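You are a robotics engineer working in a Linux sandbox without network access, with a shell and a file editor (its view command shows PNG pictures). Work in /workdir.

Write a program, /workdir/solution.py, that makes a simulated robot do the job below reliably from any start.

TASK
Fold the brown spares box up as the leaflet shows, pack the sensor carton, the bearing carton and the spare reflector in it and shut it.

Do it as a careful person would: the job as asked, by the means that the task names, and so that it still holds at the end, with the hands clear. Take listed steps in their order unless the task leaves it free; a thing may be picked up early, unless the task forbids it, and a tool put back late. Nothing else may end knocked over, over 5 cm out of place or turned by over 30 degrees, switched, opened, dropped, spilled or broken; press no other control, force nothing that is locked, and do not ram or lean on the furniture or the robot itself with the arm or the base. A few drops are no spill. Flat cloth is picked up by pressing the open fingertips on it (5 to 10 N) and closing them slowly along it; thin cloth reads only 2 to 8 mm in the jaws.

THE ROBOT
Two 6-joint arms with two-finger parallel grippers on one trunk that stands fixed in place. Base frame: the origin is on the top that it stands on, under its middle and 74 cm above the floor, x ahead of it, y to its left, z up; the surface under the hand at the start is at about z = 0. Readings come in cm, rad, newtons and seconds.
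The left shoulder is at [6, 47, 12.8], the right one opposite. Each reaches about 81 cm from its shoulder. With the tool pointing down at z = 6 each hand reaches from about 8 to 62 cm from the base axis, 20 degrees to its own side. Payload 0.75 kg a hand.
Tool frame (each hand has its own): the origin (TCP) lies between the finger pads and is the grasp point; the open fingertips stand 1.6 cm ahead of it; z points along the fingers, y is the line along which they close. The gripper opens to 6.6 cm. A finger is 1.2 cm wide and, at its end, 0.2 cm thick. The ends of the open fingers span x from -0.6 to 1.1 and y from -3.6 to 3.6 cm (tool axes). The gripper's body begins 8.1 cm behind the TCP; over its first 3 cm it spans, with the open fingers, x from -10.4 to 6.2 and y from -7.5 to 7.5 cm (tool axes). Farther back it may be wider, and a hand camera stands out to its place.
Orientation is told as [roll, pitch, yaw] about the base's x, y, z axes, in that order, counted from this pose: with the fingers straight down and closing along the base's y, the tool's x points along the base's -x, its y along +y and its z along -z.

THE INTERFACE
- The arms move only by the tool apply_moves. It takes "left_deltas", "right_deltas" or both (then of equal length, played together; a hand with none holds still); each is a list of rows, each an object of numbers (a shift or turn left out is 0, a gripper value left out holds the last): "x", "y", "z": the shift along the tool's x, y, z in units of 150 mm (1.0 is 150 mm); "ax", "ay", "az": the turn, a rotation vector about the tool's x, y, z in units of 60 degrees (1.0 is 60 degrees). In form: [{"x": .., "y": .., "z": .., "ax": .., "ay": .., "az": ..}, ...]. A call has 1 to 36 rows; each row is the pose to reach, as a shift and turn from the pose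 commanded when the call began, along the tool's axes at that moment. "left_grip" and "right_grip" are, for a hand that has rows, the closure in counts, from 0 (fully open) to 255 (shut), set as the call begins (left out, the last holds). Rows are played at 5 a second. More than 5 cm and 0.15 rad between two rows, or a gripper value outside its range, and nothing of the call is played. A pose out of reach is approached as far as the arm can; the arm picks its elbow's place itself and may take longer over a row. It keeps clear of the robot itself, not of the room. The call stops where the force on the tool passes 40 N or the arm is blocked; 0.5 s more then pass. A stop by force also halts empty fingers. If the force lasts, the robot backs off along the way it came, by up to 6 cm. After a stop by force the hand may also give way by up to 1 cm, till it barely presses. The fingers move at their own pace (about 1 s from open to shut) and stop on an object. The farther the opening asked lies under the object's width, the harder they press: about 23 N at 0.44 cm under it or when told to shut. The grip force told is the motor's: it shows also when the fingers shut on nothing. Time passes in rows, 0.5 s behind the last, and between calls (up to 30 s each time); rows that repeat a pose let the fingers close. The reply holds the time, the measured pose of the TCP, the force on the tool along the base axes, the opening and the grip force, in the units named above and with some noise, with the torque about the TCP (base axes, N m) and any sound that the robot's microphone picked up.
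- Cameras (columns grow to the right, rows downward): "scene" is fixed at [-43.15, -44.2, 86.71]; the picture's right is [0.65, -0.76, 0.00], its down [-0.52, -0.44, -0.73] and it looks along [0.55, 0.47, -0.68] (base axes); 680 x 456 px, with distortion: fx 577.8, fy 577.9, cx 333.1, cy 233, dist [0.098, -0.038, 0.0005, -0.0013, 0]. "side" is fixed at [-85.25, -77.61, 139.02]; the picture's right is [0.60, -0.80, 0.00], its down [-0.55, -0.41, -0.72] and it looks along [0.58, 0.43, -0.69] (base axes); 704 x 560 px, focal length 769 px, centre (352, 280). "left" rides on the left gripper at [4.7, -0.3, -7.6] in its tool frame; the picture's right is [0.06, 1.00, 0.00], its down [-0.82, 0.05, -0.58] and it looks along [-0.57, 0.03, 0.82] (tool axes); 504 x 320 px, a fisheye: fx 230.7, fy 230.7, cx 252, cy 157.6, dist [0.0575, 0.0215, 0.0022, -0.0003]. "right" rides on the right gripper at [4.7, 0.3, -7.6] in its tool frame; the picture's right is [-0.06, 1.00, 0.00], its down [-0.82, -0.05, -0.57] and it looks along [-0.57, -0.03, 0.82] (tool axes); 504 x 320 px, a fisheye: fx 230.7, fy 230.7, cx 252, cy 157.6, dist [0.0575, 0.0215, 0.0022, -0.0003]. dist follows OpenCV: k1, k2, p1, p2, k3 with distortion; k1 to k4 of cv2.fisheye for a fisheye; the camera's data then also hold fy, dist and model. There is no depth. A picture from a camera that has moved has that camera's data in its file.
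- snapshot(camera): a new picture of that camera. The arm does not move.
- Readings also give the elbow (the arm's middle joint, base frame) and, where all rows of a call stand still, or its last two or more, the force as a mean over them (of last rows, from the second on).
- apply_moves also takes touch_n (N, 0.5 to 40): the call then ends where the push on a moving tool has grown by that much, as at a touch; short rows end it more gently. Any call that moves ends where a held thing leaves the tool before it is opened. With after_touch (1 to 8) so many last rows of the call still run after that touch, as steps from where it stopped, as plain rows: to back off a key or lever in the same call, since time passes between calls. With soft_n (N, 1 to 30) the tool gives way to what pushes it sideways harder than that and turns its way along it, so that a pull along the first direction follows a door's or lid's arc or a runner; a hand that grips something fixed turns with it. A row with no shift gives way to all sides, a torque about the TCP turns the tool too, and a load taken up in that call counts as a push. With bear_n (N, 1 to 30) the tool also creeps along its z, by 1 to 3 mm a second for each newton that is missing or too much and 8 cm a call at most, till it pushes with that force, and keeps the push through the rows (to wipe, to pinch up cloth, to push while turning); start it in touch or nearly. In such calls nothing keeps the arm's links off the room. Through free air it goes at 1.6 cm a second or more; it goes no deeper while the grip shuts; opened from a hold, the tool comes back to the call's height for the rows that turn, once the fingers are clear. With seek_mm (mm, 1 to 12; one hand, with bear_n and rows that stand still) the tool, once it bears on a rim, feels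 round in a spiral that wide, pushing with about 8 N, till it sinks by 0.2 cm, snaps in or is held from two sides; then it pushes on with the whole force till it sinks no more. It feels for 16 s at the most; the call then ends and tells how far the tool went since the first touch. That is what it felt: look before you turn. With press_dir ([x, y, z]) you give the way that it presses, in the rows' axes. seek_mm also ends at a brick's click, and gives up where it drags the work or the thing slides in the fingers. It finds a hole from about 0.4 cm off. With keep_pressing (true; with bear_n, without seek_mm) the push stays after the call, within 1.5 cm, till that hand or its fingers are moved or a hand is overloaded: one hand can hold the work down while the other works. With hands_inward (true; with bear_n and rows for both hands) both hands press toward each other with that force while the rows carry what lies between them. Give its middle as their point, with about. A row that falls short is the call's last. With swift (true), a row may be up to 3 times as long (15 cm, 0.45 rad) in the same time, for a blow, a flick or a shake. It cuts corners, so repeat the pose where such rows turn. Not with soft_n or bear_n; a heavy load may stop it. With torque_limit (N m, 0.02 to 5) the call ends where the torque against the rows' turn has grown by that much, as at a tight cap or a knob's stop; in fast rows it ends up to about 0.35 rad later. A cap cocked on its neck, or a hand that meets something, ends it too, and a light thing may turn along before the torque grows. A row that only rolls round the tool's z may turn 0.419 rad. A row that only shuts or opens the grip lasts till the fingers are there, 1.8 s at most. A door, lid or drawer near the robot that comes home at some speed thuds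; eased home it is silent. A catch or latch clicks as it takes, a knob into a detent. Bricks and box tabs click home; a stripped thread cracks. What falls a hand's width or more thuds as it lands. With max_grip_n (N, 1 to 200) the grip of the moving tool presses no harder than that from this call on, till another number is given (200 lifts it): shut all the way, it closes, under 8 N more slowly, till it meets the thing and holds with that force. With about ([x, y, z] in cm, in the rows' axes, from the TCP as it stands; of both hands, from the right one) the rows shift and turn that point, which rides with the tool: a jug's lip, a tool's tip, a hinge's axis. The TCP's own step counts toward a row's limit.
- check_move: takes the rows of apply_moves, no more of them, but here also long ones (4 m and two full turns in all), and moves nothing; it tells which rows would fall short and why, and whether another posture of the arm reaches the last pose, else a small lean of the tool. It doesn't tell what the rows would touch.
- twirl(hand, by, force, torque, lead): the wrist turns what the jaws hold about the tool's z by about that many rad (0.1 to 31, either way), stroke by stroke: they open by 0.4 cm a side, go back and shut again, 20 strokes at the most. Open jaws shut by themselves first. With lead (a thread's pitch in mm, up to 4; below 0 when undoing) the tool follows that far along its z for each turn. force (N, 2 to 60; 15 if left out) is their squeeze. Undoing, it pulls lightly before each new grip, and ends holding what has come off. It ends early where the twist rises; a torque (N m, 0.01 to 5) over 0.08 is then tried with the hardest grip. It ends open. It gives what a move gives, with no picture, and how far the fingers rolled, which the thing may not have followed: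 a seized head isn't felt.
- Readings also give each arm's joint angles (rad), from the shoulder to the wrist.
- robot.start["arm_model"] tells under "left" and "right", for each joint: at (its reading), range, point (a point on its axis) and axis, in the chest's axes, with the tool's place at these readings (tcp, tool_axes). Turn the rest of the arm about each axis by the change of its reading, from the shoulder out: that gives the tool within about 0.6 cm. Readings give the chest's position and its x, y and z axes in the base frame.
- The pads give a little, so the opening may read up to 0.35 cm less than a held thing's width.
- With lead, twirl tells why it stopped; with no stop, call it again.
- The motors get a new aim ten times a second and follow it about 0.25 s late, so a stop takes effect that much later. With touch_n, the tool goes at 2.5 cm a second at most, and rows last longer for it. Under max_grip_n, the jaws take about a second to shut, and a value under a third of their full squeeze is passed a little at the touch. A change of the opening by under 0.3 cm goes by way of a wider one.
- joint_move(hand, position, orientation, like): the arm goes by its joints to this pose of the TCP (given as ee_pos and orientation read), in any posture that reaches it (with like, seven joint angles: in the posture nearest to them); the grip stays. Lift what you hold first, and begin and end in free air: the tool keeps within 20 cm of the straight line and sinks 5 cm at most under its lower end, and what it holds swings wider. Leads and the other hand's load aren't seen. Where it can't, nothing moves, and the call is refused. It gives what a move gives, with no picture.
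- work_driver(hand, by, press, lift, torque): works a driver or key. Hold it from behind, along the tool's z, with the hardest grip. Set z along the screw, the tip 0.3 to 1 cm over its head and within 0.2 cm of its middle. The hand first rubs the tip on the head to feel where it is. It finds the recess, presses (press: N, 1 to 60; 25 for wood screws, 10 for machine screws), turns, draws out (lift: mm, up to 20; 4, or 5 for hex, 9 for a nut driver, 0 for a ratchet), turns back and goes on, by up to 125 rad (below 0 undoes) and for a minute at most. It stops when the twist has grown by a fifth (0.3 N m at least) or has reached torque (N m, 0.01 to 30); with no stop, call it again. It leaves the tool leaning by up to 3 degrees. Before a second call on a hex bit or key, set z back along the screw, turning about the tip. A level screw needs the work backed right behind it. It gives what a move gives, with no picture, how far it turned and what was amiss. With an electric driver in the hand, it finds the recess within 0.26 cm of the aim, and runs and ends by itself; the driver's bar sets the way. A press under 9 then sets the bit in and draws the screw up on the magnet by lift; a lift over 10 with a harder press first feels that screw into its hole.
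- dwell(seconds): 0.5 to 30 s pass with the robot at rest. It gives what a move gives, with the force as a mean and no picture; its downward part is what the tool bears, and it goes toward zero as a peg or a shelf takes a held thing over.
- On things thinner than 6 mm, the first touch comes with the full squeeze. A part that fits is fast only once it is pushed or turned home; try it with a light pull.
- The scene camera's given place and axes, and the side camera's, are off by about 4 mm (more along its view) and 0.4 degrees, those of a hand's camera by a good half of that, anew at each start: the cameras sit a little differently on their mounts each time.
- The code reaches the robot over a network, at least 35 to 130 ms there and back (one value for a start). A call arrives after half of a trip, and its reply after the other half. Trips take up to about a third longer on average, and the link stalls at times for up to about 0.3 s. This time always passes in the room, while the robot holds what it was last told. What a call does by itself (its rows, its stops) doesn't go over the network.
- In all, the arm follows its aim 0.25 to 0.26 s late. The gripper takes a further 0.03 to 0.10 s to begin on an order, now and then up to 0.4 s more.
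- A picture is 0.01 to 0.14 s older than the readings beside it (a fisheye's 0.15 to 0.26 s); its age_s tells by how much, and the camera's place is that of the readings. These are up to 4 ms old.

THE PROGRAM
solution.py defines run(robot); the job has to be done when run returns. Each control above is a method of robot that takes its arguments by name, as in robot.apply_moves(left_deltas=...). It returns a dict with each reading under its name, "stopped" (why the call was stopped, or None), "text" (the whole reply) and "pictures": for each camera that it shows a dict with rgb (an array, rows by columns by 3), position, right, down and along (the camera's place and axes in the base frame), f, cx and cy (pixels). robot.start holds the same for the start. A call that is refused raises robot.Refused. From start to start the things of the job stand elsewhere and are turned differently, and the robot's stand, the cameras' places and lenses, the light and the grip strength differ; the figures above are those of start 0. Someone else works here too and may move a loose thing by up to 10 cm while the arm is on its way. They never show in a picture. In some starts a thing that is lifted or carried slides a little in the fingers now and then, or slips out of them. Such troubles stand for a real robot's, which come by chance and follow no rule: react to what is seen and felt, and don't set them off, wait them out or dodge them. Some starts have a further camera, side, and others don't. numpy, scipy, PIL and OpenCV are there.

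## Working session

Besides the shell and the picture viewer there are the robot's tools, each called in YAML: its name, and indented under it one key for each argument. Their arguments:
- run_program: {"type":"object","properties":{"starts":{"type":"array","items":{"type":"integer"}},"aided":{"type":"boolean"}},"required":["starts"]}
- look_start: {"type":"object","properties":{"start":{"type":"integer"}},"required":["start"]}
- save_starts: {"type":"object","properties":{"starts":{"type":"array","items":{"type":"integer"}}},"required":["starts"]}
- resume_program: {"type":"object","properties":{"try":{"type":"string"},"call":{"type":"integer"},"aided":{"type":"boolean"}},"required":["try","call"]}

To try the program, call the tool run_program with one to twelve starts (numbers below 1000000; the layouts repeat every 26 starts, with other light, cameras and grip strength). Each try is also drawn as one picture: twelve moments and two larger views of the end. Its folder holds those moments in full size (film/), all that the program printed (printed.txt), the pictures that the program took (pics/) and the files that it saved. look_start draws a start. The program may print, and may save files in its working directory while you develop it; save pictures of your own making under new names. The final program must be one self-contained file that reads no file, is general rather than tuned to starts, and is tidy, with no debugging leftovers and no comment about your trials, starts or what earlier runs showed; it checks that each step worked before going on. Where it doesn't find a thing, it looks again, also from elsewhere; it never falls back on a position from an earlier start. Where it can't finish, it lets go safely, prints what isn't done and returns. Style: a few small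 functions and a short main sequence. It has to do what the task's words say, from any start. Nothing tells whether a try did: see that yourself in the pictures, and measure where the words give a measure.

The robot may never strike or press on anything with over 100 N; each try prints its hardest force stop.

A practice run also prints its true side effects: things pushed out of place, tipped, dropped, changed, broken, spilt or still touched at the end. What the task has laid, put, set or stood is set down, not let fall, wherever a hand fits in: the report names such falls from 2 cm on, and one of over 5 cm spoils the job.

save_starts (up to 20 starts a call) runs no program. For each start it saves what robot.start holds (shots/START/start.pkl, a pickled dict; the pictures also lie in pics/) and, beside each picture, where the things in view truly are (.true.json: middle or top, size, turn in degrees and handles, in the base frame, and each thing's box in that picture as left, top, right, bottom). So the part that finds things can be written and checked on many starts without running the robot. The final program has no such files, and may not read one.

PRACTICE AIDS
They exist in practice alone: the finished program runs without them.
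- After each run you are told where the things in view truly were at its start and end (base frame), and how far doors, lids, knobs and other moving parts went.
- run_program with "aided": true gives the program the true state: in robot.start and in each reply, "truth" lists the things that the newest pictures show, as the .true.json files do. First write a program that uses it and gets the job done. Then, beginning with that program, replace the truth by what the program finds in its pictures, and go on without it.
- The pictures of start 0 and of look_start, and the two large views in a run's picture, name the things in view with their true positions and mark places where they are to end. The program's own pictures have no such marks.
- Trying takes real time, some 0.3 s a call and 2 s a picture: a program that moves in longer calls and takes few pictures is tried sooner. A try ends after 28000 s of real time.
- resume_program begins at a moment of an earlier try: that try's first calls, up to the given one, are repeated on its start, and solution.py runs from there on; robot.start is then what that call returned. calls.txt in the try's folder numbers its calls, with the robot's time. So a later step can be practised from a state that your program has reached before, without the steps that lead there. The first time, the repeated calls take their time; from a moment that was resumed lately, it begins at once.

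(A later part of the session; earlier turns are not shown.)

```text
truly, parts that move: brown spares box left side turns from 90 (shut) to 0 (open) degrees: 0 at the start, 0 to 131.6 on the way, 89.6 at the end; brown spares box left front ear turns from 90 (shut) to 0 (open) degrees: -0 at the start, -0.2 to 148.2 on the way, 89.6 at the end; brown spares box left back ear turns from 90 (shut) to 0 (open) degrees: 0 at the start, -0.7 to 151 on the way, 89.7 at the end; brown spares box front wall turns from 90 (shut) to 0 (open) degrees: -0 at the start, -1.8 to 90.6 on the way, 89.5 at the end; brown spares box back wall turns from 90 (shut) to 0 (open) degrees: -0 at the start, -1.4 to 90.7 on the way, 87.5 at the end; brown spares box wall top turns from 90 (shut) to 0 (open) degrees: -0 at the start, -0.3 to 98.3 on the way, 79.1 at the end; brown spares box inner wall turns from 90 (shut) to 0 (open) degrees: 0 at the start, 0 to 107.8 on the way, 99.9 at the end; brown spares box left lid wing turns from 90 (shut) to 0 (open) degrees: 0 at the start, -0.3 to 155.1 on the way, 87.8 at the end

start 133: the program ran to its end; ended at 1362 s after 536 calls; force stops 4, the hardest at 45 N; side effects: none; picture: runs/090_start133/film.png
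truly, at the start (base frame, cm): brown spares box middle [12.8, -22.0, 0.2], turned 171.0 degrees; sensor carton middle [13.1, 16.1, 1.5], turned 176.0 degrees; brown spares box inside top [12.8, -22.1, 0.3], turned 171.0 degrees; bearing carton middle [14.1, 24.0, 1.4], turned 176.0 degrees; spare reflector middle [15.1, 31.9, 1.3], turned 169.0 degrees; brown spares box left front ear middle [25.4, -13.0, 0.2], turned to -0.0 degrees (shut 90.0, open 0.0); brown spares box inner wall middle [15.2, -6.1, 0.2], turned to 0.0 degrees (shut 90.0, open 0.0); brown spares box wall top middle [14.8, -8.8, 0.2], turned to -0.0 degrees (shut 90.0, open 0.0); brown spares box front wall middle [14.4, -11.5, 0.2], turned to -0.0 degrees (shut 90.0, open 0.0); leaflet middle [48.3, -19.1, 13.3], turned -86.0 degrees; brown spares box left side middle [23.8, -23.6, 0.2], turned to 0.0 degrees (shut 90.0, open 0.0); orange wiper middle [35.2, 35.7, 1.9], its own corners [[25.3, 33.6, 2.6], [26.5, 41.3, 0.1], [45.1, 45.6, 0.1], [32.3, 31.2, 1.0]], 28% lying open; brown spares box right front ear middle [3.5, -9.7, 0.2], turned to -0.0 degrees (shut 90.0, open 0.0); spares tray middle [14.1, 24.0, 0.7], turned 173.0 degrees; brown spares box right side middle [1.9, -20.3, 0.2], turned to 0.0 degrees (shut 90.0, open 0.0); blue t-shirt middle [57.2, 37.6, 4.6], its own corners (two of the hem, then the upper outer ends) [[47.3, 41.9, 0.2], [50.5, 40.0, 0.1], [47.5, 33.6, 3.1], [47.5, 35.1, 0.4]], the middle of its top edge [63.0, 35.4, 7.9], 13% lying open
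truly, at the end (base frame, cm): brown spares box middle [22.2, -0.9, 0.2], turned 153.0 degrees; sensor carton middle [13.1, 16.1, 1.5], turned 176.0 degrees; brown spares box inside top [22.1, -1.1, 0.3], turned 153.0 degrees; bearing carton middle [14.1, 24.0, 1.4], turned 176.0 degrees; spare reflector middle [15.1, 32.0, 1.3], turned 169.0 degrees; orange wiper middle [35.2, 35.7, 1.9], its own corners [[25.3, 33.6, 2.6], [26.5, 41.3, 0.1], [45.1, 45.6, 0.1], [32.3, 31.2, 1.0]], 28% lying open; brown spares box lid flap middle [10.6, -23.5, 13.9], turned to -1.6 degrees (shut 90.0, open 0.0); brown spares box left lid wing middle [21.7, -19.8, 9.6], turned to 89.9 degrees (shut 90.0, open 0.0); brown spares box lid middle [14.0, -16.8, 8.0], turned to -0.3 degrees (shut 90.0, open 0.0); blue t-shirt middle [57.2, 37.6, 4.6], its own corners (two of the hem, then the upper outer ends) [[47.3, 41.9, 0.2], [50.5, 40.0, 0.1], [47.5, 33.6, 3.1], [47.5, 35.1, 0.4]], the middle of its top edge [63.0, 35.4, 7.9], 13% lying open; leaflet middle [48.3, -19.1, 13.3], turned -86.0 degrees; spares tray middle [14.2, 24.1, 0.7], turned 173.0 degrees; brown spares box left back ear middle [23.9, -10.7, 2.6], turned to 88.5 degrees (shut 90.0, open 0.0); brown spares box right lid wing middle [5.0, -12.3, 8.3], turned to 7.2 degrees (shut 90.0, open 0.0); brown spares box back wall middle [17.6, -9.8, 1.7], turned to 38.9 degrees (shut 90.0, open 0.0); brown spares box left side middle [29.9, -4.9, 2.6], turned to 88.7 degrees (shut 90.0, open 0.0)
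truly, parts that move: brown spares box left front ear turns from 90 (shut) to 0 (open) degrees: -0 at the start, -1.2 to 149.7 on the way, 89.6 at the end; brown spares box inner wall turns from 90 (shut) to 0 (open) degrees: 0 at the start, -0.1 to 109.1 on the way, 98.4 at the end; brown spares box wall top turns from 90 (shut) to 0 (open) degrees: -0 at the start, -0.4 to 98.3 on the way, 80.6 at the end; brown spares box front wall turns from 90 (shut) to 0 (open) degrees: -0 at the start, -2.1 to 90.5 on the way, 89.5 at the end; brown spares box left side turns from 90 (shut) to 0 (open) degrees: 0 at the start, 0 to 132.9 on the way, 88.7 at the end; brown spares box right front ear turns from 90 (shut) to 0 (open) degrees: -0 at the start, -1.2 to 147.8 on the way, 89.6 at the end; brown spares box right side turns from 90 (shut) to 0 (open) degrees: 0 at the start, 0 to 129.8 on the way, 88.7 at the end; brown spares box left back ear turns from 90 (shut) to 0 (open) degrees: 0 at the start, -0.4 to 149.5 on the way, 88.5 at the end

start 140: the program ran to its end; ended at 1306 s after 595 calls; force stops 0; side effects: none; picture: runs/090_start140/film.png
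truly, at the start (base frame, cm): brown spares box middle [13.3, -18.6, 0.2], turned -155.0 degrees; sensor carton middle [20.3, 13.1, 1.5], turned 179.0 degrees; brown spares box inside top [13.4, -18.8, 0.3], turned -155.0 degrees; bearing carton middle [20.9, 21.1, 1.4], turned 179.0 degrees; spare reflector middle [21.5, 29.0, 1.3], turned 172.0 degrees; leaflet middle [48.2, -16.0, 13.3], turned -74.0 degrees; brown spares box left side middle [23.4, -14.0, 0.2], turned to 0.0 degrees (shut 90.0, open 0.0); brown spares box left back ear middle [27.8, -23.6, 0.2], turned to 0.0 degrees (shut 90.0, open 0.0); spares tray middle [20.9, 21.1, 0.7], turned 176.0 degrees; brown spares box left front ear middle [18.9, -4.2, 0.2], turned to -0.0 degrees (shut 90.0, open 0.0); orange wiper middle [35.2, 40.7, 1.9], its own corners [[25.3, 38.6, 2.6], [26.5, 46.3, 0.1], [45.1, 50.6, 0.1], [32.3, 36.2, 1.0]], 28% lying open; brown spares box left lid wing middle [31.2, -33.5, 0.2], turned to 0.0 degrees (shut 90.0, open 0.0); brown spares box back wall middle [17.8, -28.2, 0.2], turned to -0.0 degrees (shut 90.0, open 0.0); brown spares box front wall middle [8.9, -9.0, 0.2], turned to -0.0 degrees (shut 90.0, open 0.0); brown spares box lid middle [22.0, -37.4, 0.2], turned to 0.0 degrees (shut 90.0, open 0.0); brown spares box wall top middle [7.8, -6.5, 0.2], turned to -0.0 degrees (shut 90.0, open 0.0)
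truly, at the end (base frame, cm): brown spares box middle [19.0, -6.4, 0.2], turned -178.0 degrees; sensor carton middle [16.2, -9.6, 1.4], turned -177.0 degrees; brown spares box inside top [19.0, -6.6, 0.3], turned -178.0 degrees; bearing carton middle [23.3, -6.6, 1.3], turned -178.0 degrees; spare reflector middle [15.9, -4.2, 1.2], turned -178.0 degrees; orange wiper middle [35.2, 40.7, 1.9], its own corners [[25.3, 38.6, 2.6], [26.5, 46.3, 0.1], [45.1, 50.6, 0.1], [32.3, 36.2, 1.0]], 28% lying open; blue t-shirt middle [57.2, 42.6, 4.6], its own corners (two of the hem, then the upper outer ends) [[47.3, 46.9, 0.2], [50.5, 45.0, 0.1], [47.5, 38.6, 3.1], [47.5, 40.1, 0.4]], the middle of its top edge [63.0, 40.4, 7.9], 13% lying open; brown spares box left back ear middle [25.3, -14.0, 2.6], turned to 89.7 degrees (shut 90.0, open 0.0); spares tray middle [20.9, 21.1, 0.7], turned 176.0 degrees; brown spares box back wall middle [19.4, -14.7, 2.6], turned to 87.5 degrees (shut 90.0, open 0.0); leaflet middle [48.6, -16.2, 13.3], turned -74.0 degrees; brown spares box right back ear middle [13.4, -14.5, 2.6], turned to 89.7 degrees (shut 90.0, open 0.0); brown spares box lid middle [19.1, -7.1, 4.6], turned to 94.8 degrees (shut 90.0, open 0.0); brown spares box left lid wing middle [27.3, -6.6, 2.8], turned to 89.3 degrees (shut 90.0, open 0.0); brown spares box left side middle [27.7, -6.1, 2.6], turned to 89.6 degrees (shut 90.0, open 0.0); brown spares box right lid wing middle [10.8, -7.2, 2.8], turned to 88.1 degrees (shut 90.0, open 0.0)
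truly, parts that move: brown spares box left side turns from 90 (shut) to 0 (open) degrees: 0 at the start, 0 to 131.8 on the way, 89.6 at the end; brown spares box left back ear turns from 90 (shut) to 0 (open) degrees: 0 at the start, -0.1 to 150.9 on the way, 89.7 at the end; brown spares box left front ear turns from 90 (shut) to 0 (open) degrees: -0 at the start, -1.7 to 143.7 on the way, 89.6 at the end; brown spares box left lid wing turns from 90 (shut) to 0 (open) degrees: 0 at the start, -0.2 to 150.6 on the way, 89.3 at the end; brown spares box back wall turns from 90 (shut) to 0 (open) degrees: -0 at the start, -1.5 to 90.8 on the way, 87.5 at the end; brown spares box front wall turns from 90 (shut) to 0 (open) degrees: -0 at the start, -2.8 to 90.6 on the way, 89.5 at the end; brown spares box lid turns from 90 (shut) to 0 (open) degrees: 0 at the start, -0.8 to 94.8 on the way, 94.8 at the end; brown spares box wall top turns from 90 (shut) to 0 (open) degrees: -0 at the start, -0.4 to 98.2 on the way, 80.3 at the end

start 141: the program ran to its end; ended at 1222 s after 576 calls; force stops 0; side effects: none; picture: runs/090_start141/film.png
truly, at the start (base frame, cm): brown spares box middle [13.7, -15.3, 0.2], turned 174.0 degrees; sensor carton middle [15.1, 12.5, 1.5], turned 113.0 degrees; brown spares box inside top [13.7, -15.4, 0.3], turned 174.0 degrees; bearing carton middle [22.6, 15.2, 1.4], turned 113.0 degrees; spare reflector middle [30.1, 17.9, 1.3], turned 106.0 degrees; leaflet middle [48.0, -24.8, 13.3], turned -106.0 degrees; brown spares box left side middle [24.7, -16.4, 0.2], turned to 0.0 degrees (shut 90.0, open 0.0); brown spares box left front ear middle [25.9, -5.8, 0.2], turned to -0.0 degrees (shut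 90.0, open 0.0); brown spares box left back ear middle [23.6, -26.9, 0.2], turned to 0.0 degrees (shut 90.0, open 0.0); brown spares box front wall middle [14.9, -4.7, 0.2], turned to -0.0 degrees (shut 90.0, open 0.0); brown spares box wall top middle [15.2, -2.0, 0.2], turned to -0.0 degrees (shut 90.0, open 0.0); spares tray middle [22.6, 15.2, 0.7], turned 110.0 degrees; brown spares box inner wall middle [15.5, 0.7, 0.2], turned to 0.0 degrees (shut 90.0, open 0.0); orange wiper middle [35.2, 35.7, 1.9], its own corners [[25.3, 33.6, 2.6], [26.5, 41.3, 0.1], [45.1, 45.6, 0.1], [32.3, 31.3, 1.0]], 28% lying open; brown spares box back wall middle [12.6, -25.8, 0.2], turned to -0.0 degrees (shut 90.0, open 0.0); brown spares box left lid wing middle [21.5, -37.1, 0.2], turned to 0.0 degrees (shut 90.0, open 0.0)
truly, at the end (base frame, cm): brown spares box middle [19.3, -6.7, 0.2], turned -180.0 degrees; sensor carton middle [16.3, -9.9, 1.4], turned 179.0 degrees; brown spares box inside top [19.3, -6.9, 0.3], turned -180.0 degrees; bearing carton middle [23.7, -7.1, 1.3], turned 90.0 degrees; spare reflector middle [16.4, -4.7, 1.2], turned -180.0 degrees; orange wiper middle [35.2, 35.7, 1.9], its own corners [[25.3, 33.6, 2.6], [26.5, 41.3, 0.1], [45.1, 45.6, 0.1], [32.3, 31.3, 1.0]], 28% lying open; leaflet middle [48.7, -24.7, 13.3], turned -104.0 degrees; blue t-shirt middle [57.1, 37.6, 4.6], its own corners (two of the hem, then the upper outer ends) [[47.3, 41.9, 0.2], [50.5, 40.1, 0.1], [47.4, 33.6, 3.1], [47.5, 35.1, 0.4]], the middle of its top edge [63.0, 35.5, 7.9], 13% lying open; brown spares box left back ear middle [25.3, -14.5, 2.6], turned to 89.7 degrees (shut 90.0, open 0.0); brown spares box back wall middle [19.4, -15.0, 2.6], turned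 to 87.5 degrees (shut 90.0, open 0.0); brown spares box right back ear middle [13.4, -14.6, 2.6], turned to 89.7 degrees (shut 90.0, open 0.0); spares tray middle [22.6, 15.2, 0.7], turned 110.0 degrees; brown spares box lid middle [19.3, -7.4, 4.6], turned to 94.8 degrees (shut 90.0, open 0.0); brown spares box left lid wing middle [27.6, -7.2, 2.8], turned to 89.0 degrees (shut 90.0, open 0.0); brown spares box left side middle [28.0, -6.7, 2.6], turned to 89.6 degrees (shut 90.0, open 0.0); brown spares box right lid wing middle [11.1, -7.2, 2.8], turned to 90.2 degrees (shut 90.0, open 0.0)
truly, parts that move: brown spares box left side turns from 90 (shut) to 0 (open) degrees: 0 at the start, 0 to 132 on the way, 89.6 at the end; brown spares box left front ear turns from 90 (shut) to 0 (open) degrees: -0 at the start, -1.4 to 147.2 on the way, 89.6 at the end; brown spares box left back ear turns from 90 (shut) to 0 (open) degrees: 0 at the start, -0.4 to 149.7 on the way, 89.7 at the end; brown spares box front wall turns from 90 (shut) to 0 (open) degrees: -0 at the start, -3 to 90.6 on the way, 89.5 at the end; brown spares box wall top turns from 90 (shut) to 0 (open) degrees: -0 at the start, -0.3 to 98.3 on the way, 79.9 at the end; brown spares box inner wall turns from 90 (shut) to 0 (open) degrees: 0 at the start, 0 to 109 on the way, 99.1 at the end; brown spares box back wall turns from 90 (shut) to 0 (open) degrees: -0 at the start, -1.7 to 90.5 on the way, 87.5 at the end; brown spares box left lid wing turns from 90 (shut) to 0 (open) degrees: 0 at the start, 0 to 149.7 on the way, 89 at the end

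start 142: the program ran to its end; ended at 1290 s after 580 calls; force stops 0; side effects: none; picture: runs/090_start142/film.png
truly, at the start (base frame, cm): brown spares box middle [12.9, -14.2, 0.2], turned -179.0 degrees; sensor carton middle [21.7, 22.4, 1.5], turned -78.0 degrees; brown spares box inside top [12.9, -14.3, 0.3], turned -179.0 degrees; bearing carton middle [13.8, 21.1, 1.4], turned -78.0 degrees; spare reflector middle [5.9, 19.8, 1.3], turned -85.0 degrees; brown spares box left front ear middle [23.9, -3.3, 0.2], turned to -0.0 degrees (shut 90.0, open 0.0); leaflet middle [44.0, -13.6, 13.3], turned -81.0 degrees; brown spares box left side middle [24.0, -14.1, 0.2], turned to 0.0 degrees (shut 90.0, open 0.0); brown spares box wall top middle [12.8, -0.9, 0.2], turned to -0.0 degrees (shut 90.0, open 0.0); brown spares box inner wall middle [12.8, 1.8, 0.2], turned to 0.0 degrees (shut 90.0, open 0.0); brown spares box front wall middle [12.8, -3.6, 0.2], turned to -0.0 degrees (shut 90.0, open 0.0); orange wiper middle [30.2, 40.7, 1.9], its own corners [[20.3, 38.6, 2.6], [21.5, 46.3, 0.1], [40.1, 50.6, 0.1], [27.3, 36.2, 1.0]], 28% lying open; brown spares box left back ear middle [24.1, -24.6, 0.2], turned to 0.0 degrees (shut 90.0, open 0.0); spares tray middle [13.8, 21.1, 0.7], turned -81.0 degrees; brown spares box right front ear middle [1.8, -3.5, 0.2], turned to -0.0 degrees (shut 90.0, open 0.0); blue t-shirt middle [52.2, 42.6, 4.6], its own corners (two of the hem, then the upper outer ends) [[42.3, 46.9, 0.2], [45.5, 45.0, 0.1], [42.5, 38.6, 3.1], [42.5, 40.1, 0.4]], the middle of its top edge [58.0, 40.4, 7.9], 13% lying open
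truly, at the end (base frame, cm): brown spares box middle [19.2, -6.2, 0.2], turned -180.0 degrees; sensor carton middle [17.3, -9.5, 1.4], turned 0.0 degrees; brown spares box inside top [19.2, -6.3, 0.3], turned -180.0 degrees; bearing carton middle [23.8, -6.2, 1.3], turned -90.0 degrees; spare reflector middle [17.0, -3.8, 1.2], turned 0.0 degrees; orange wiper middle [30.2, 40.7, 1.9], its own corners [[20.3, 38.6, 2.6], [21.5, 46.3, 0.1], [40.1, 50.6, 0.1], [27.3, 36.2, 1.0]], 28% lying open; blue t-shirt middle [52.2, 42.6, 4.6], its own corners (two of the hem, then the upper outer ends) [[42.3, 46.9, 0.2], [45.5, 45.0, 0.1], [42.5, 38.6, 3.1], [42.5, 40.1, 0.4]], the middle of its top edge [58.0, 40.4, 7.9], 13% lying open; brown spares box back wall middle [19.3, -14.4, 2.6], turned to 87.5 degrees (shut 90.0, open 0.0); leaflet middle [45.2, -13.5, 13.3], turned -84.0 degrees; brown spares box right back ear middle [13.4, -14.0, 2.6], turned to 89.7 degrees (shut 90.0, open 0.0); spares tray middle [13.8, 21.1, 0.7], turned -81.0 degrees; brown spares box lid middle [19.3, -6.9, 4.6], turned to 94.9 degrees (shut 90.0, open 0.0); brown spares box left lid wing middle [27.5, -6.6, 2.8], turned to 87.8 degrees (shut 90.0, open 0.0); brown spares box left side middle [27.9, -6.1, 2.6], turned to 89.7 degrees (shut 90.0, open 0.0); brown spares box right lid wing middle [11.0, -6.7, 2.8], turned to 88.8 degrees (shut 90.0, open 0.0); brown spares box right side middle [10.6, -6.2, 2.6], turned to 89.7 degrees (shut 90.0, open 0.0)
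truly, parts that move: brown spares box left front ear turns from 90 (shut) to 0 (open) degrees: -0 at the start, -1 to 147.5 on the way, 89.6 at the end; brown spares box left side turns from 90 (shut) to 0 (open) degrees: 0 at the start, 0 to 132.5 on the way, 89.7 at the end; brown spares box wall top turns from 90 (shut) to 0 (open) degrees: -0 at the start, -0.4 to 97.7 on the way, 79.5 at the end; brown spares box inner wall turns from 90 (shut) to 0 (open) degrees: 0 at the start, 0 to 108.8 on the way, 99.5 at the end; brown spares box front wall turns from 90 (shut) to 0 (open) degrees: -0 at the start, -2.8 to 90.6 on the way, 89.5 at the end; brown spares box left back ear turns from 90 (shut) to 0 (open) degrees: 0 at the start, -0.1 to 148.2 on the way, 89.7 at the end; brown spares box right front ear turns from 90 (shut) to 0 (open) degrees: -0 at the start, -0.9 to 148.1 on the way, 89.6 at the end; brown spares box left lid wing turns from 90 (shut) to 0 (open) degrees: 0 at the start, 0 to 147.2 on the way, 87.8 at the end

start 144: the program ran to its end; ended at 1368 s after 660 calls; force stops 0; side effects: none; picture: runs/090_start144/film.png
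truly, at the start (base frame, cm): brown spares box middle [12.0, -19.4, 0.2], turned 166.0 degrees; sensor carton middle [33.7, 13.6, 1.5], turned -87.0 degrees; brown spares box inside top [11.9, -19.6, 0.3], turned 166.0 degrees; bearing carton middle [25.7, 13.6, 1.4], turned -87.0 degrees; spare reflector middle [17.7, 13.6, 1.3], turned -94.0 degrees; leaflet middle [49.9, -19.0, 13.3], turned -93.0 degrees; spares tray middle [25.7, 13.6, 0.7], turned -90.0 degrees; brown spares box left front ear middle [25.2, -11.6, 0.2], turned to -0.0 degrees (shut 90.0, open 0.0); brown spares box left side middle [22.7, -22.0, 0.2], turned to 0.0 degrees (shut 90.0, open 0.0); brown spares box inner wall middle [15.8, -3.8, 0.2], turned to 0.0 degrees (shut 90.0, open 0.0); brown spares box left back ear middle [20.2, -32.2, 0.2], turned to 0.0 degrees (shut 90.0, open 0.0); brown spares box wall top middle [15.1, -6.5, 0.2], turned to -0.0 degrees (shut 90.0, open 0.0); brown spares box front wall middle [14.5, -9.1, 0.2], turned to -0.0 degrees (shut 90.0, open 0.0); orange wiper middle [35.2, 35.7, 1.9], its own corners [[25.3, 33.6, 2.6], [26.5, 41.3, 0.1], [45.1, 45.6, 0.1], [32.3, 31.2, 1.0]], 28% lying open; brown spares box back wall middle [9.5, -29.7, 0.2], turned to -0.0 degrees (shut 90.0, open 0.0); brown spares box left lid wing middle [16.8, -42.1, 0.2], turned to 0.0 degrees (shut 90.0, open 0.0)
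truly, at the end (base frame, cm): brown spares box middle [19.1, -6.6, 0.2], turned -179.0 degrees; sensor carton middle [16.2, -9.9, 1.4], turned 2.0 degrees; brown spares box inside top [19.1, -6.8, 0.3], turned -179.0 degrees; bearing carton middle [23.4, -7.0, 1.3], turned -90.0 degrees; spare reflector middle [15.5, -4.5, 1.2], turned -179.0 degrees; orange wiper middle [35.2, 35.7, 1.9], its own corners [[25.3, 33.6, 2.6], [26.5, 41.3, 0.1], [45.1, 45.6, 0.1], [32.3, 31.2, 1.0]], 28% lying open; blue t-shirt middle [57.2, 37.6, 4.6], its own corners (two of the hem, then the upper outer ends) [[47.3, 41.9, 0.2], [50.5, 40.0, 0.1], [47.5, 33.6, 3.1], [47.5, 35.1, 0.4]], the middle of its top edge [63.0, 35.4, 7.9], 13% lying open; brown spares box left back ear middle [25.3, -14.3, 2.6], turned to 89.7 degrees (shut 90.0, open 0.0); leaflet middle [49.9, -19.0, 13.3], turned -93.0 degrees; brown spares box back wall middle [19.3, -14.9, 2.6], turned to 87.5 degrees (shut 90.0, open 0.0); brown spares box right back ear middle [13.3, -14.6, 2.6], turned to 89.7 degrees (shut 90.0, open 0.0); brown spares box lid middle [19.1, -7.3, 4.6], turned to 94.8 degrees (shut 90.0, open 0.0); spares tray middle [25.7, 13.6, 0.7], turned -90.0 degrees; brown spares box left lid wing middle [27.4, -6.9, 2.8], turned to 88.3 degrees (shut 90.0, open 0.0); brown spares box left side middle [27.8, -6.4, 2.6], turned to 89.6 degrees (shut 90.0, open 0.0); brown spares box right lid wing middle [11.0, -7.3, 2.8], turned to 90.5 degrees (shut 90.0, open 0.0)
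truly, parts that move: brown spares box left front ear turns from 90 (shut) to 0 (open) degrees: -0 at the start, -1.4 to 149.5 on the way, 89.6 at the end; brown spares box left side turns from 90 (shut) to 0 (open) degrees: 0 at the start, 0 to 132.5 on the way, 89.6 at the end; brown spares box inner wall turns from 90 (shut) to 0 (open) degrees: 0 at the start, 0 to 108.6 on the way, 99.6 at the end; brown spares box left back ear turns from 90 (shut) to 0 (open) degrees: 0 at the start, -0.8 to 150.8 on the way, 89.7 at the end; brown spares box wall top turns from 90 (shut) to 0 (open) degrees: -0 at the start, -0.4 to 98.4 on the way, 79.4 at the end; brown spares box front wall turns from 90 (shut) to 0 (open) degrees: -0 at the start, -1.9 to 90.6 on the way, 89.5 at the end; brown spares box back wall turns from 90 (shut) to 0 (open) degrees: -0 at the start, -1.6 to 90.5 on the way, 87.5 at the end; brown spares box left lid wing turns from 90 (shut) to 0 (open) degrees: 0 at the start, -0.2 to 148.2 on the way, 88.3 at the end

start 146: the program ran to its end; ended at 1287 s after 629 calls; force stops 0; side effects: none; picture: runs/090_start146/film.png
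truly, at the start (base frame, cm): brown spares box middle [15.7, 1.9, 0.2], turned 179.0 degrees; sensor carton middle [25.9, 30.8, 1.5], turned 78.0 degrees; brown spares box inside top [15.7, 1.7, 0.3], turned 179.0 degrees; bearing carton middle [33.6, 28.8, 1.4], turned 78.0 degrees; spare reflector middle [41.4, 26.8, 1.3], turned 71.0 degrees; orange wiper middle [35.2, 50.7, 1.9], its own corners [[25.3, 48.6, 2.6], [26.5, 56.3, 0.1], [45.1, 60.6, 0.1], [32.3, 46.2, 1.0]], 28% lying open; blue t-shirt middle [57.2, 52.6, 4.6], its own corners (two of the hem, then the upper outer ends) [[47.3, 56.9, 0.2], [50.5, 55.0, 0.1], [47.5, 48.6, 3.1], [47.5, 50.1, 0.4]], the middle of its top edge [63.0, 50.4, 7.9], 13% lying open; spares tray middle [33.6, 28.8, 0.7], turned 75.0 degrees; brown spares box lid flap middle [15.1, -28.3, 0.2], turned to 0.0 degrees (shut 90.0, open 0.0); brown spares box left lid wing middle [25.3, -19.2, 0.2], turned to 0.0 degrees (shut 90.0, open 0.0); leaflet middle [48.7, -7.1, 13.3], turned -79.0 degrees; brown spares box lid middle [15.3, -18.7, 0.2], turned to 0.0 degrees (shut 90.0, open 0.0); brown spares box left front ear middle [27.0, 12.4, 0.2], turned to -0.0 degrees (shut 90.0, open 0.0); brown spares box inner wall middle [16.0, 17.9, 0.2], turned to 0.0 degrees (shut 90.0, open 0.0); brown spares box wall top middle [16.0, 15.2, 0.2], turned to -0.0 degrees (shut 90.0, open 0.0); brown spares box left back ear middle [26.5, -8.8, 0.2], turned to 0.0 degrees (shut 90.0, open 0.0)
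truly, at the end (base frame, cm): brown spares box middle [19.2, -6.5, 0.2], turned -179.0 degrees; sensor carton middle [16.3, -9.7, 1.4], turned 1.0 degrees; brown spares box inside top [19.2, -6.7, 0.3], turned -179.0 degrees; bearing carton middle [23.7, -6.7, 1.3], turned 91.0 degrees; spare reflector middle [16.2, -4.2, 1.2], turned 1.0 degrees; orange wiper middle [35.2, 50.7, 1.9], its own corners [[25.3, 48.6, 2.6], [26.5, 56.3, 0.1], [45.1, 60.6, 0.1], [32.3, 46.2, 1.0]], 28% lying open; spares tray middle [33.6, 28.8, 0.7], turned 75.0 degrees; blue t-shirt middle [57.2, 52.6, 4.6], its own corners (two of the hem, then the upper outer ends) [[47.3, 56.9, 0.2], [50.5, 55.0, 0.1], [47.5, 48.6, 3.1], [47.5, 50.1, 0.4]], the middle of its top edge [63.0, 50.4, 7.9], 13% lying open; brown spares box left back ear middle [25.3, -14.2, 2.6], turned to 89.8 degrees (shut 90.0, open 0.0); brown spares box back wall middle [19.3, -14.8, 2.6], turned to 87.5 degrees (shut 90.0, open 0.0); brown spares box lid middle [19.2, -7.2, 4.7], turned to 94.6 degrees (shut 90.0, open 0.0); brown spares box left lid wing middle [27.4, -6.8, 2.8], turned to 88.9 degrees (shut 90.0, open 0.0); brown spares box left side middle [27.8, -6.3, 2.6], turned to 89.6 degrees (shut 90.0, open 0.0); leaflet middle [48.7, -7.1, 13.3], turned -79.0 degrees; brown spares box right lid wing middle [10.9, -7.1, 2.8], turned to 87.8 degrees (shut 90.0, open 0.0); brown spares box right side middle [10.5, -6.6, 2.6], turned to 89.6 degrees (shut 90.0, open 0.0)
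truly, parts that move: brown spares box lid flap turns from 90 (shut) to 0 (open) degrees: 0 at the start, -17.6 to 134.8 on the way, 85.1 at the end; brown spares box left lid wing turns from 90 (shut) to 0 (open) degrees: 0 at the start, 0 to 150.9 on the way, 88.9 at the end; brown spares box lid turns from 90 (shut) to 0 (open) degrees: 0 at the start, -0.8 to 94.6 on the way, 94.6 at the end; brown spares box left front ear turns from 90 (shut) to 0 (open) degrees: -0 at the start, -1.5 to 147.4 on the way, 89.6 at the end; brown spares box inner wall turns from 90 (shut) to 0 (open) degrees: 0 at the start, 0 to 108.6 on the way, 99 at the end; brown spares box wall top turns from 90 (shut) to 0 (open) degrees: -0 at the start, -0.5 to 98.3 on the way, 80 at the end; brown spares box left back ear turns from 90 (shut) to 0 (open) degrees: 0 at the start, 0 to 149.3 on the way, 89.8 at the end; brown spares box front wall turns from 90 (shut) to 0 (open) degrees: -0 at the start, -2.3 to 90.6 on the way, 89.5 at the end

start 147: the program ran to its end; ended at 1267 s after 583 calls; force stops 0; side effects: none; picture: runs/090_start147/film.png
truly, at the start (base frame, cm): brown spares box middle [10.3, -19.7, 0.2], turned 172.0 degrees; sensor carton middle [9.0, 15.0, 1.5], turned 93.0 degrees; brown spares box inside top [10.3, -19.9, 0.3], turned 172.0 degrees; bearing carton middle [17.0, 14.9, 1.4], turned 93.0 degrees; spare reflector middle [25.0, 14.9, 1.3], turned 86.0 degrees; leaflet middle [47.4, -16.3, 13.3], turned -103.0 degrees; brown spares box left front ear middle [22.7, -10.6, 0.2], turned to -0.0 degrees (shut 90.0, open 0.0); spares tray middle [17.0, 14.9, 0.7], turned 90.0 degrees; brown spares box left side middle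 [21.3, -21.2, 0.2], turned to 0.0 degrees (shut 90.0, open 0.0); orange wiper middle [35.2, 35.7, 1.9], its own corners [[25.3, 33.6, 2.6], [26.5, 41.3, 0.1], [45.1, 45.6, 0.1], [32.3, 31.3, 1.0]], 28% lying open; brown spares box front wall middle [11.7, -9.3, 0.2], turned to -0.0 degrees (shut 90.0, open 0.0); brown spares box wall top middle [12.1, -6.5, 0.2], turned to -0.0 degrees (shut 90.0, open 0.0); brown spares box inner wall middle [12.4, -3.9, 0.2], turned to 0.0 degrees (shut 90.0, open 0.0); brown spares box left back ear middle [19.8, -31.6, 0.2], turned to 0.0 degrees (shut 90.0, open 0.0); brown spares box back wall middle [8.9, -30.2, 0.2], turned to -0.0 degrees (shut 90.0, open 0.0); blue t-shirt middle [57.1, 37.6, 4.6], its own corners (two of the hem, then the upper outer ends) [[47.3, 41.9, 0.2], [50.5, 40.1, 0.1], [47.4, 33.6, 3.1], [47.5, 35.1, 0.4]], the middle of its top edge [63.0, 35.5, 7.9], 13% lying open
truly, at the end (base frame, cm): brown spares box middle [18.9, -6.4, 0.2], turned -179.0 degrees; sensor carton middle [16.1, -9.6, 1.4], turned -179.0 degrees; brown spares box inside top [18.9, -6.6, 0.3], turned -179.0 degrees; bearing carton middle [23.1, -6.7, 1.3], turned 91.0 degrees; spare reflector middle [15.7, -4.3, 1.2], turned 0.0 degrees; orange wiper middle [35.2, 35.7, 1.9], its own corners [[25.3, 33.6, 2.6], [26.5, 41.3, 0.1], [45.1, 45.6, 0.1], [32.3, 31.3, 1.0]], 28% lying open; blue t-shirt middle [57.1, 37.6, 4.6], its own corners (two of the hem, then the upper outer ends) [[47.3, 41.9, 0.2], [50.5, 40.1, 0.1], [47.4, 33.6, 3.1], [47.5, 35.1, 0.4]], the middle of its top edge [63.0, 35.5, 7.9], 13% lying open; brown spares box left back ear middle [25.0, -14.2, 2.6], turned to 89.4 degrees (shut 90.0, open 0.0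); leaflet middle [47.4, -16.3, 13.3], turned -103.0 degrees; brown spares box back wall middle [19.0, -14.7, 2.6], turned to 87.5 degrees (shut 90.0, open 0.0); brown spares box lid middle [18.9, -7.1, 4.7], turned to 94.5 degrees (shut 90.0, open 0.0); brown spares box left lid wing middle [27.2, -6.7, 2.8], turned to 87.8 degrees (shut 90.0, open 0.0); brown spares box left side middle [27.6, -6.3, 2.6], turned to 89.6 degrees (shut 90.0, open 0.0); spares tray middle [17.0, 14.9, 0.7], turned 90.0 degrees; brown spares box right lid wing middle [10.7, -7.0, 2.8], turned to 91.2 degrees (shut 90.0, open 0.0); brown spares box right side middle [10.2, -6.5, 2.6], turned to 89.6 degrees (shut 90.0, open 0.0)
truly, parts that move: brown spares box left front ear turns from 90 (shut) to 0 (open) degrees: -0 at the start, -1.1 to 145.9 on the way, 89.6 at the end; brown spares box left side turns from 90 (shut) to 0 (open) degrees: 0 at the start, 0 to 133 on the way, 89.6 at the end; brown spares box front wall turns from 90 (shut) to 0 (open) degrees: -0 at the start, -1.4 to 90.6 on the way, 89.5 at the end; brown spares box wall top turns from 90 (shut) to 0 (open) degrees: -0 at the start, -0.5 to 97.4 on the way, 80.6 at the end; brown spares box inner wall turns from 90 (shut) to 0 (open) degrees: 0 at the start, 0 to 109 on the way, 98.4 at the end; brown spares box left back ear turns from 90 (shut) to 0 (open) degrees: 0 at the start, 0 to 148 on the way, 89.4 at the end; brown spares box back wall turns from 90 (shut) to 0 (open) degrees: -0 at the start, -3.1 to 90.5 on the way, 87.5 at the end; brown spares box left lid wing turns from 90 (shut) to 0 (open) degrees: 0 at the start, 0 to 149.3 on the way, 87.8 at the end

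start 148: the program ran to its end; ended at 1608 s after 720 calls; force stops 2, the hardest at 41 N; side effects: none; picture: runs/090_start148/film.png
truly, at the start (base frame, cm): brown spares box middle [17.6, -16.5, 0.2], turned 154.0 degrees; sensor carton middle [35.4, 17.4, 1.5], turned -81.0 degrees; brown spares box inside top [17.5, -16.7, 0.3], turned 154.0 degrees; bearing carton middle [27.5, 16.5, 1.4], turned -81.0 degrees; spare reflector middle [19.5, 15.7, 1.3], turned -88.0 degrees; leaflet middle [47.0, -27.9, 13.3], turned -92.0 degrees; brown spares box left front ear middle [32.2, -11.7, 0.2], turned to -0.0 degrees (shut 90.0, open 0.0); brown spares box left side middle [27.5, -21.4, 0.2], turned to 0.0 degrees (shut 90.0, open 0.0); spares tray middle [27.5, 16.5, 0.7], turned -84.0 degrees; brown spares box left back ear middle [22.8, -30.8, 0.2], turned to 0.0 degrees (shut 90.0, open 0.0); brown spares box front wall middle [22.2, -7.0, 0.2], turned to -0.0 degrees (shut 90.0, open 0.0); brown spares box wall top middle [23.4, -4.6, 0.2], turned to -0.0 degrees (shut 90.0, open 0.0); brown spares box inner wall middle [24.6, -2.1, 0.2], turned to 0.0 degrees (shut 90.0, open 0.0); brown spares box back wall middle [12.9, -26.0, 0.2], turned to -0.0 degrees (shut 90.0, open 0.0); orange wiper middle [35.2, 35.7, 1.9], its own corners [[25.3, 33.6, 2.6], [26.5, 41.3, 0.1], [45.1, 45.6, 0.1], [32.3, 31.2, 1.0]], 28% lying open; brown spares box right front ear middle [12.4, -2.0, 0.2], turned to -0.0 degrees (shut 90.0, open 0.0)
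truly, at the end (base frame, cm): brown spares box middle [18.9, -6.5, 0.2], turned -179.0 degrees; sensor carton middle [15.9, -9.7, 1.4], turned 0.0 degrees; brown spares box inside top [18.9, -6.7, 0.3], turned -179.0 degrees; bearing carton middle [24.0, -6.6, 1.3], turned -89.0 degrees; spare reflector middle [16.0, -4.1, 1.2], turned 0.0 degrees; orange wiper middle [35.2, 35.7, 1.9], its own corners [[25.3, 33.6, 2.6], [26.5, 41.3, 0.1], [45.1, 45.6, 0.1], [32.3, 31.2, 1.0]], 28% lying open; leaflet middle [47.0, -27.9, 13.3], turned -92.0 degrees; blue t-shirt middle [57.2, 37.6, 4.6], its own corners (two of the hem, then the upper outer ends) [[47.3, 41.9, 0.2], [50.5, 40.0, 0.1], [47.5, 33.6, 3.1], [47.5, 35.1, 0.4]], the middle of its top edge [63.0, 35.4, 7.9], 13% lying open; brown spares box left back ear middle [24.9, -14.3, 2.6], turned to 89.7 degrees (shut 90.0, open 0.0); brown spares box back wall middle [19.0, -14.8, 2.6], turned to 87.5 degrees (shut 90.0, open 0.0); spares tray middle [27.5, 16.6, 0.7], turned -84.0 degrees; brown spares box right back ear middle [13.0, -14.4, 2.6], turned to 89.8 degrees (shut 90.0, open 0.0); brown spares box lid middle [18.9, -7.2, 4.6], turned to 94.7 degrees (shut 90.0, open 0.0); brown spares box left lid wing middle [27.2, -6.9, 2.8], turned to 87.8 degrees (shut 90.0, open 0.0); brown spares box left side middle [27.5, -6.4, 2.6], turned to 89.6 degrees (shut 90.0, open 0.0); brown spares box right lid wing middle [10.6, -7.1, 2.8], turned to 87.8 degrees (shut 90.0, open 0.0)
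truly, parts that move: brown spares box left front ear turns from 90 (shut) to 0 (open) degrees: -0 at the start, -0.7 to 144.4 on the way, 89.6 at the end; brown spares box left side turns from 90 (shut) to 0 (open) degrees: 0 at the start, 0 to 132 on the way, 89.6 at the end; brown spares box left back ear turns from 90 (shut) to 0 (open) degrees: 0 at the start, -0.3 to 149.6 on the way, 89.7 at the end; brown spares box front wall turns from 90 (shut) to 0 (open) degrees: -0 at the start, -1.5 to 90.5 on the way, 89.5 at the end; brown spares box wall top turns from 90 (shut) to 0 (open) degrees: -0 at the start, -0.4 to 97.8 on the way, 80.8 at the end; brown spares box inner wall turns from 90 (shut) to 0 (open) degrees: 0 at the start, 0 to 109.4 on the way, 98.2 at the end; brown spares box back wall turns from 90 (shut) to 0 (open) degrees: -0 at the start, -1.8 to 90.5 on the way, 87.5 at the end; brown spares box right front ear turns from 90 (shut) to 0 (open) degrees: -0 at the start, -1.2 to 147.7 on the way, 89.6 at the end

start 149: the program ran to its end; ended at 1194 s after 569 calls; force stops 0; side effects: none; picture: runs/090_start149/film.png
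truly, at the start (base frame, cm): brown spares box middle [17.9, -19.7, 0.2], turned 142.0 degrees; sensor carton middle [14.5, 24.5, 1.5], turned 8.0 degrees; brown spares box inside top [17.8, -19.9, 0.3], turned 142.0 degrees; bearing carton middle [15.2, 16.5, 1.4], turned 8.0 degrees; spare reflector middle [15.9, 8.5, 1.3], turned 1.0 degrees; leaflet middle [48.2, -20.0, 13.3], turned -88.0 degrees; brown spares box left front ear middle [33.3, -18.1, 0.2], turned to -0.0 degrees (shut 90.0, open 0.0); brown spares box left side middle [26.6, -26.5, 0.2], turned to 0.0 degrees (shut 90.0, open 0.0); brown spares box front wall middle [24.5, -11.4, 0.2], turned to -0.0 degrees (shut 90.0, open 0.0); brown spares box wall top middle [26.1, -9.2, 0.2], turned to -0.0 degrees (shut 90.0, open 0.0); brown spares box inner wall middle [27.8, -7.1, 0.2], turned to 0.0 degrees (shut 90.0, open 0.0); brown spares box left back ear middle [20.1, -34.8, 0.2], turned to 0.0 degrees (shut 90.0, open 0.0); spares tray middle [15.2, 16.5, 0.7], turned 5.0 degrees; brown spares box right front ear middle [15.8, -4.4, 0.2], turned to -0.0 degrees (shut 90.0, open 0.0); orange wiper middle [35.2, 35.7, 1.9], its own corners [[25.3, 33.6, 2.6], [26.5, 41.3, 0.1], [45.1, 45.6, 0.1], [32.3, 31.2, 1.0]], 28% lying open; brown spares box back wall middle [11.4, -28.0, 0.2], turned to -0.0 degrees (shut 90.0, open 0.0)
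truly, at the end (base frame, cm): brown spares box middle [19.0, -6.2, 0.2], turned -178.0 degrees; sensor carton middle [16.6, -9.5, 1.4], turned 2.0 degrees; brown spares box inside top [19.0, -6.3, 0.3], turned -178.0 degrees; bearing carton middle [23.7, -6.3, 1.3], turned 2.0 degrees; spare reflector middle [15.6, -4.0, 1.2], turned 2.0 degrees; orange wiper middle [35.2, 35.7, 1.9], its own corners [[25.3, 33.6, 2.6], [26.5, 41.3, 0.1], [45.1, 45.6, 0.1], [32.3, 31.2, 1.0]], 28% lying open; leaflet middle [48.2, -20.0, 13.3], turned -88.0 degrees; blue t-shirt middle [57.2, 37.6, 4.6], its own corners (two of the hem, then the upper outer ends) [[47.3, 41.9, 0.2], [50.5, 40.0, 0.1], [47.5, 33.6, 3.1], [47.5, 35.1, 0.4]], the middle of its top edge [63.0, 35.4, 7.9], 13% lying open; brown spares box left back ear middle [25.2, -13.8, 2.6], turned to 89.7 degrees (shut 90.0, open 0.0); brown spares box back wall middle [19.3, -14.4, 2.6], turned to 87.5 degrees (shut 90.0, open 0.0); brown spares box right back ear middle [13.3, -14.2, 2.6], turned to 89.7 degrees (shut 90.0, open 0.0); brown spares box lid middle [19.0, -6.9, 4.7], turned to 94.3 degrees (shut 90.0, open 0.0); spares tray middle [15.2, 16.5, 0.7], turned 5.0 degrees; brown spares box left lid wing middle [27.2, -6.3, 2.8], turned to 87.8 degrees (shut 90.0, open 0.0); brown spares box left side middle [27.6, -5.9, 2.6], turned to 89.5 degrees (shut 90.0, open 0.0); brown spares box right lid wing middle [10.8, -6.9, 2.8], turned to 91.5 degrees (shut 90.0, open 0.0)
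truly, parts that move: brown spares box left front ear turns from 90 (shut) to 0 (open) degrees: -0 at the start, -1.4 to 148.4 on the way, 89.6 at the end; brown spares box left side turns from 90 (shut) to 0 (open) degrees: 0 at the start, 0 to 130 on the way, 89.5 at the end; brown spares box front wall turns from 90 (shut) to 0 (open) degrees: -0 at the start, -1.3 to 90.6 on the way, 89.5 at the end; brown spares box wall top turns from 90 (shut) to 0 (open) degrees: -0 at the start, -0.4 to 98.3 on the way, 80.3 at the end; brown spares box inner wall turns from 90 (shut) to 0 (open) degrees: 0 at the start, 0 to 106.9 on the way, 98.7 at the end; brown spares box left back ear turns from 90 (shut) to 0 (open) degrees: 0 at the start, -1.5 to 149.8 on the way, 89.7 at the end; brown spares box right front ear turns from 90 (shut) to 0 (open) degrees: -0 at the start, -1.2 to 142.4 on the way, 89.6 at the end; brown spares box back wall turns from 90 (shut) to 0 (open) degrees: -0 at the start, -1.6 to 90.6 on the way, 87.5 at the end
```

```bash
cd /workdir; ./S 090
```

```text
== 090_start130 0:0 1:3 2:21 3:38 4:65 5:108 6:175 7:175 8:189 9:200 10:212 11:227 12:254 13:263 14:306 15:314 16:334 17:352 18:375 19:390 20:413 21:429 22:471 23:506 24:543 25:585 26:589
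   S+=88 S-=89 FE+=90 BE+=90 BE-=90 FW=90 FE-=90 BW=89 WT=80 IW=100 FL=85 W+=92 LID=95 W-=88
== 090_start131 0:0 1:2 2:20 3:84 4:111 5:157 6:209 7:209 8:223 9:234 10:246 11:261 12:288 13:297 14:332 15:340 16:360 17:378 18:425 19:440 20:508 21:524 22:562 23:600 24:637 25:679 26:683
   moved 269 carry:771 lea(43.8,-7.2,13.3,-98.0,0)
   S+=88 S-=88 FE+=91 FW=90 BE+=91 BE-=91 FE-=90 WT=80 IW=101 LID=95 BW=88 W+=92 FL=85 W-=92
== 090_start132 0:0 1:3 2:21 3:38 4:65 5:108 6:160 7:160 8:174 9:185 10:197 11:212 12:239 13:248 14:290 15:298 16:318 17:336 18:359 19:374 20:397 21:413 22:450 23:488 24:534 25:576 26:580
   S+=88 S-=89 FE+=91 BE+=88 BE-=90 FE-=90 FW=90 WT=79 IW=101 BW=88 W+=88 FL=87 LID=94 W-=87
== 090_start133 0:0 1:3 2:21 3:51 4:78 5:121 6:173 7:173 8:187 9:198 10:210 11:225 12:252 13:261 14:312 15:320 16:340 17:358 18:438 CUT
   !! 450 fold_wing:980 right hand : row 8 (row 8: the arm would meet the robot's body; short by 0.6 cm and 
   !! 451 let_go:1276 right hand : row 1 (row 1: the arm would meet the robot's body; short by 0.9 cm and 
   !! 455 let_go:1276 right hand : row 1 (row 1: the arm would meet the robot's body; short by 1.7 cm and 
   !! 473 raise_lid:956 stopped in row 18 (right hand):  at 44 N 
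   !! 491 raise_lid:956 stopped in row 17 (right hand):  at 45 N 
   !! 509 raise_lid:956 stopped in row 17 (right hand):  at 44 N 
   !! 527 raise_lid:956 stopped in row 17 (right hand):  at 42 N 
   S+=88 S-=89 FE+=89 BE+=89 BE-=89 FE-=90 FW=90 IW=98 WT=80 BW=39 W+=90 LID=-0 FL=-1 W-=8
== 090_start140 0:0 1:4 2:22 3:39 4:66 5:125 6:177 7:177 8:191 9:202 10:214 11:229 12:256 13:265 14:311 15:319 16:339 17:357 18:380 19:395 20:421 21:437 22:474 23:511 24:549 25:591 26:595
   moved 230 park:219 lea(48.6,-16.2,13.3,-74.0,0)
   S+=88 S-=88 FE+=90 BE+=90 FW=90 BE-=90 FE-=90 WT=80 IW=100 BW=87 W+=90 LID=94 FL=85 W-=88
== 090_start141 0:0 1:3 2:21 3:38 4:65 5:108 6:160 7:160 8:174 9:185 10:197 11:212 12:239 13:248 14:290 15:298 16:318 17:336 18:359 19:374 20:396 21:412 22:449 23:486 24:530 25:572 26:576
   moved 220 carry:771 lea(48.7,-24.7,13.3,-104.0,0)
   S+=88 S-=89 FE+=91 BE+=90 BE-=89 FW=90 FE-=90 BW=89 WT=80 IW=101 W+=89 LID=94 FL=86 W-=91
== 090_start142 0:0 1:3 2:21 3:38 4:65 5:111 6:163 7:163 8:177 9:188 10:200 11:215 12:242 13:251 14:299 15:307 16:327 17:345 18:369 19:384 20:407 21:423 22:460 23:496 24:534 25:576 26:580
   moved 210 fold_ear:797 lea(45.2,-13.5,13.3,-84.0,0)
   S+=88 S-=88 FE+=91 FW=91 BE+=89 BE-=90 FE-=91 WT=80 IW=101 BW=86 W+=88 FL=86 LID=94 W-=89
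== 090_start144 0:0 1:4 2:22 3:39 4:66 5:124 6:176 7:185 8:199 9:210 10:222 11:237 12:264 13:273 14:319 15:327 16:347 17:365 18:389 19:404 20:427 21:443 22:526 23:570 24:614 25:656 26:660
   S+=88 S-=89 FE+=90 BE+=89 BE-=90 FW=90 FE-=90 IW=101 WT=79 BW=87 W+=88 LID=94 FL=86 W-=91
== 090_start146 0:0 1:3 2:21 3:51 4:78 5:136 6:206 7:206 8:220 9:231 10:243 11:258 12:285 13:294 14:333 15:341 16:361 17:379 18:403 19:418 20:441 21:457 22:496 23:542 24:583 25:625 26:629
   S+=88 S-=88 FE+=90 BE+=90 FW=90 BE-=90 FE-=90 BW=88 IW=100 WT=80 FL=85 W+=89 LID=95 W-=87
== 090_start147 0:0 1:2 2:20 3:37 4:64 5:107 6:159 7:159 8:173 9:184 10:196 11:211 12:238 13:247 14:293 15:301 16:321 17:339 18:363 19:378 20:400 21:416 22:455 23:495 24:538 25:579 26:583
   S+=89 S-=89 FE+=90 BE+=89 BE-=89 FE-=90 FW=90 BW=88 WT=80 IW=99 W+=87 LID=94 FL=85 W-=92
== 090_start148 0:0 1:3 2:21 3:55 4:82 5:148 6:225 7:234 8:248 9:259 10:271 11:286 12:313 13:322 14:381 15:389 16:409 17:427 18:452 19:467 20:514 21:530 22:602 23:638 24:674 25:716 26:720
   !! 119 stroke:726 stopped in row 17 (right hand):  at 41 N 
   !! 176 stroke:726 stopped in row 16 (right hand):  at 40 N 
   !! FAILED 557 the spare is not in the jaws ['persist:1283', 'once:1399', 'pack:1172', 'check_grip:1159']
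   S+=88 S-=88 FE+=90 BE+=90 BE-=91 FE-=90 BW=88 FW=89 WT=80 IW=98 W+=88 LID=94 FL=86 W-=86
== 090_start149 0:0 1:3 2:21 3:38 4:65 5:108 6:160 7:160 8:174 9:185 10:197 11:212 12:239 13:248 14:289 15:297 16:317 17:335 18:359 19:374 20:398 21:414 22:450 23:486 24:523 25:565 26:569
   S+=88 S-=89 FE+=89 BE+=90 BE-=88 IW=100 FE-=90 FW=90 WT=81 BW=86 W+=88 LID=94 FL=85 W-=92
```

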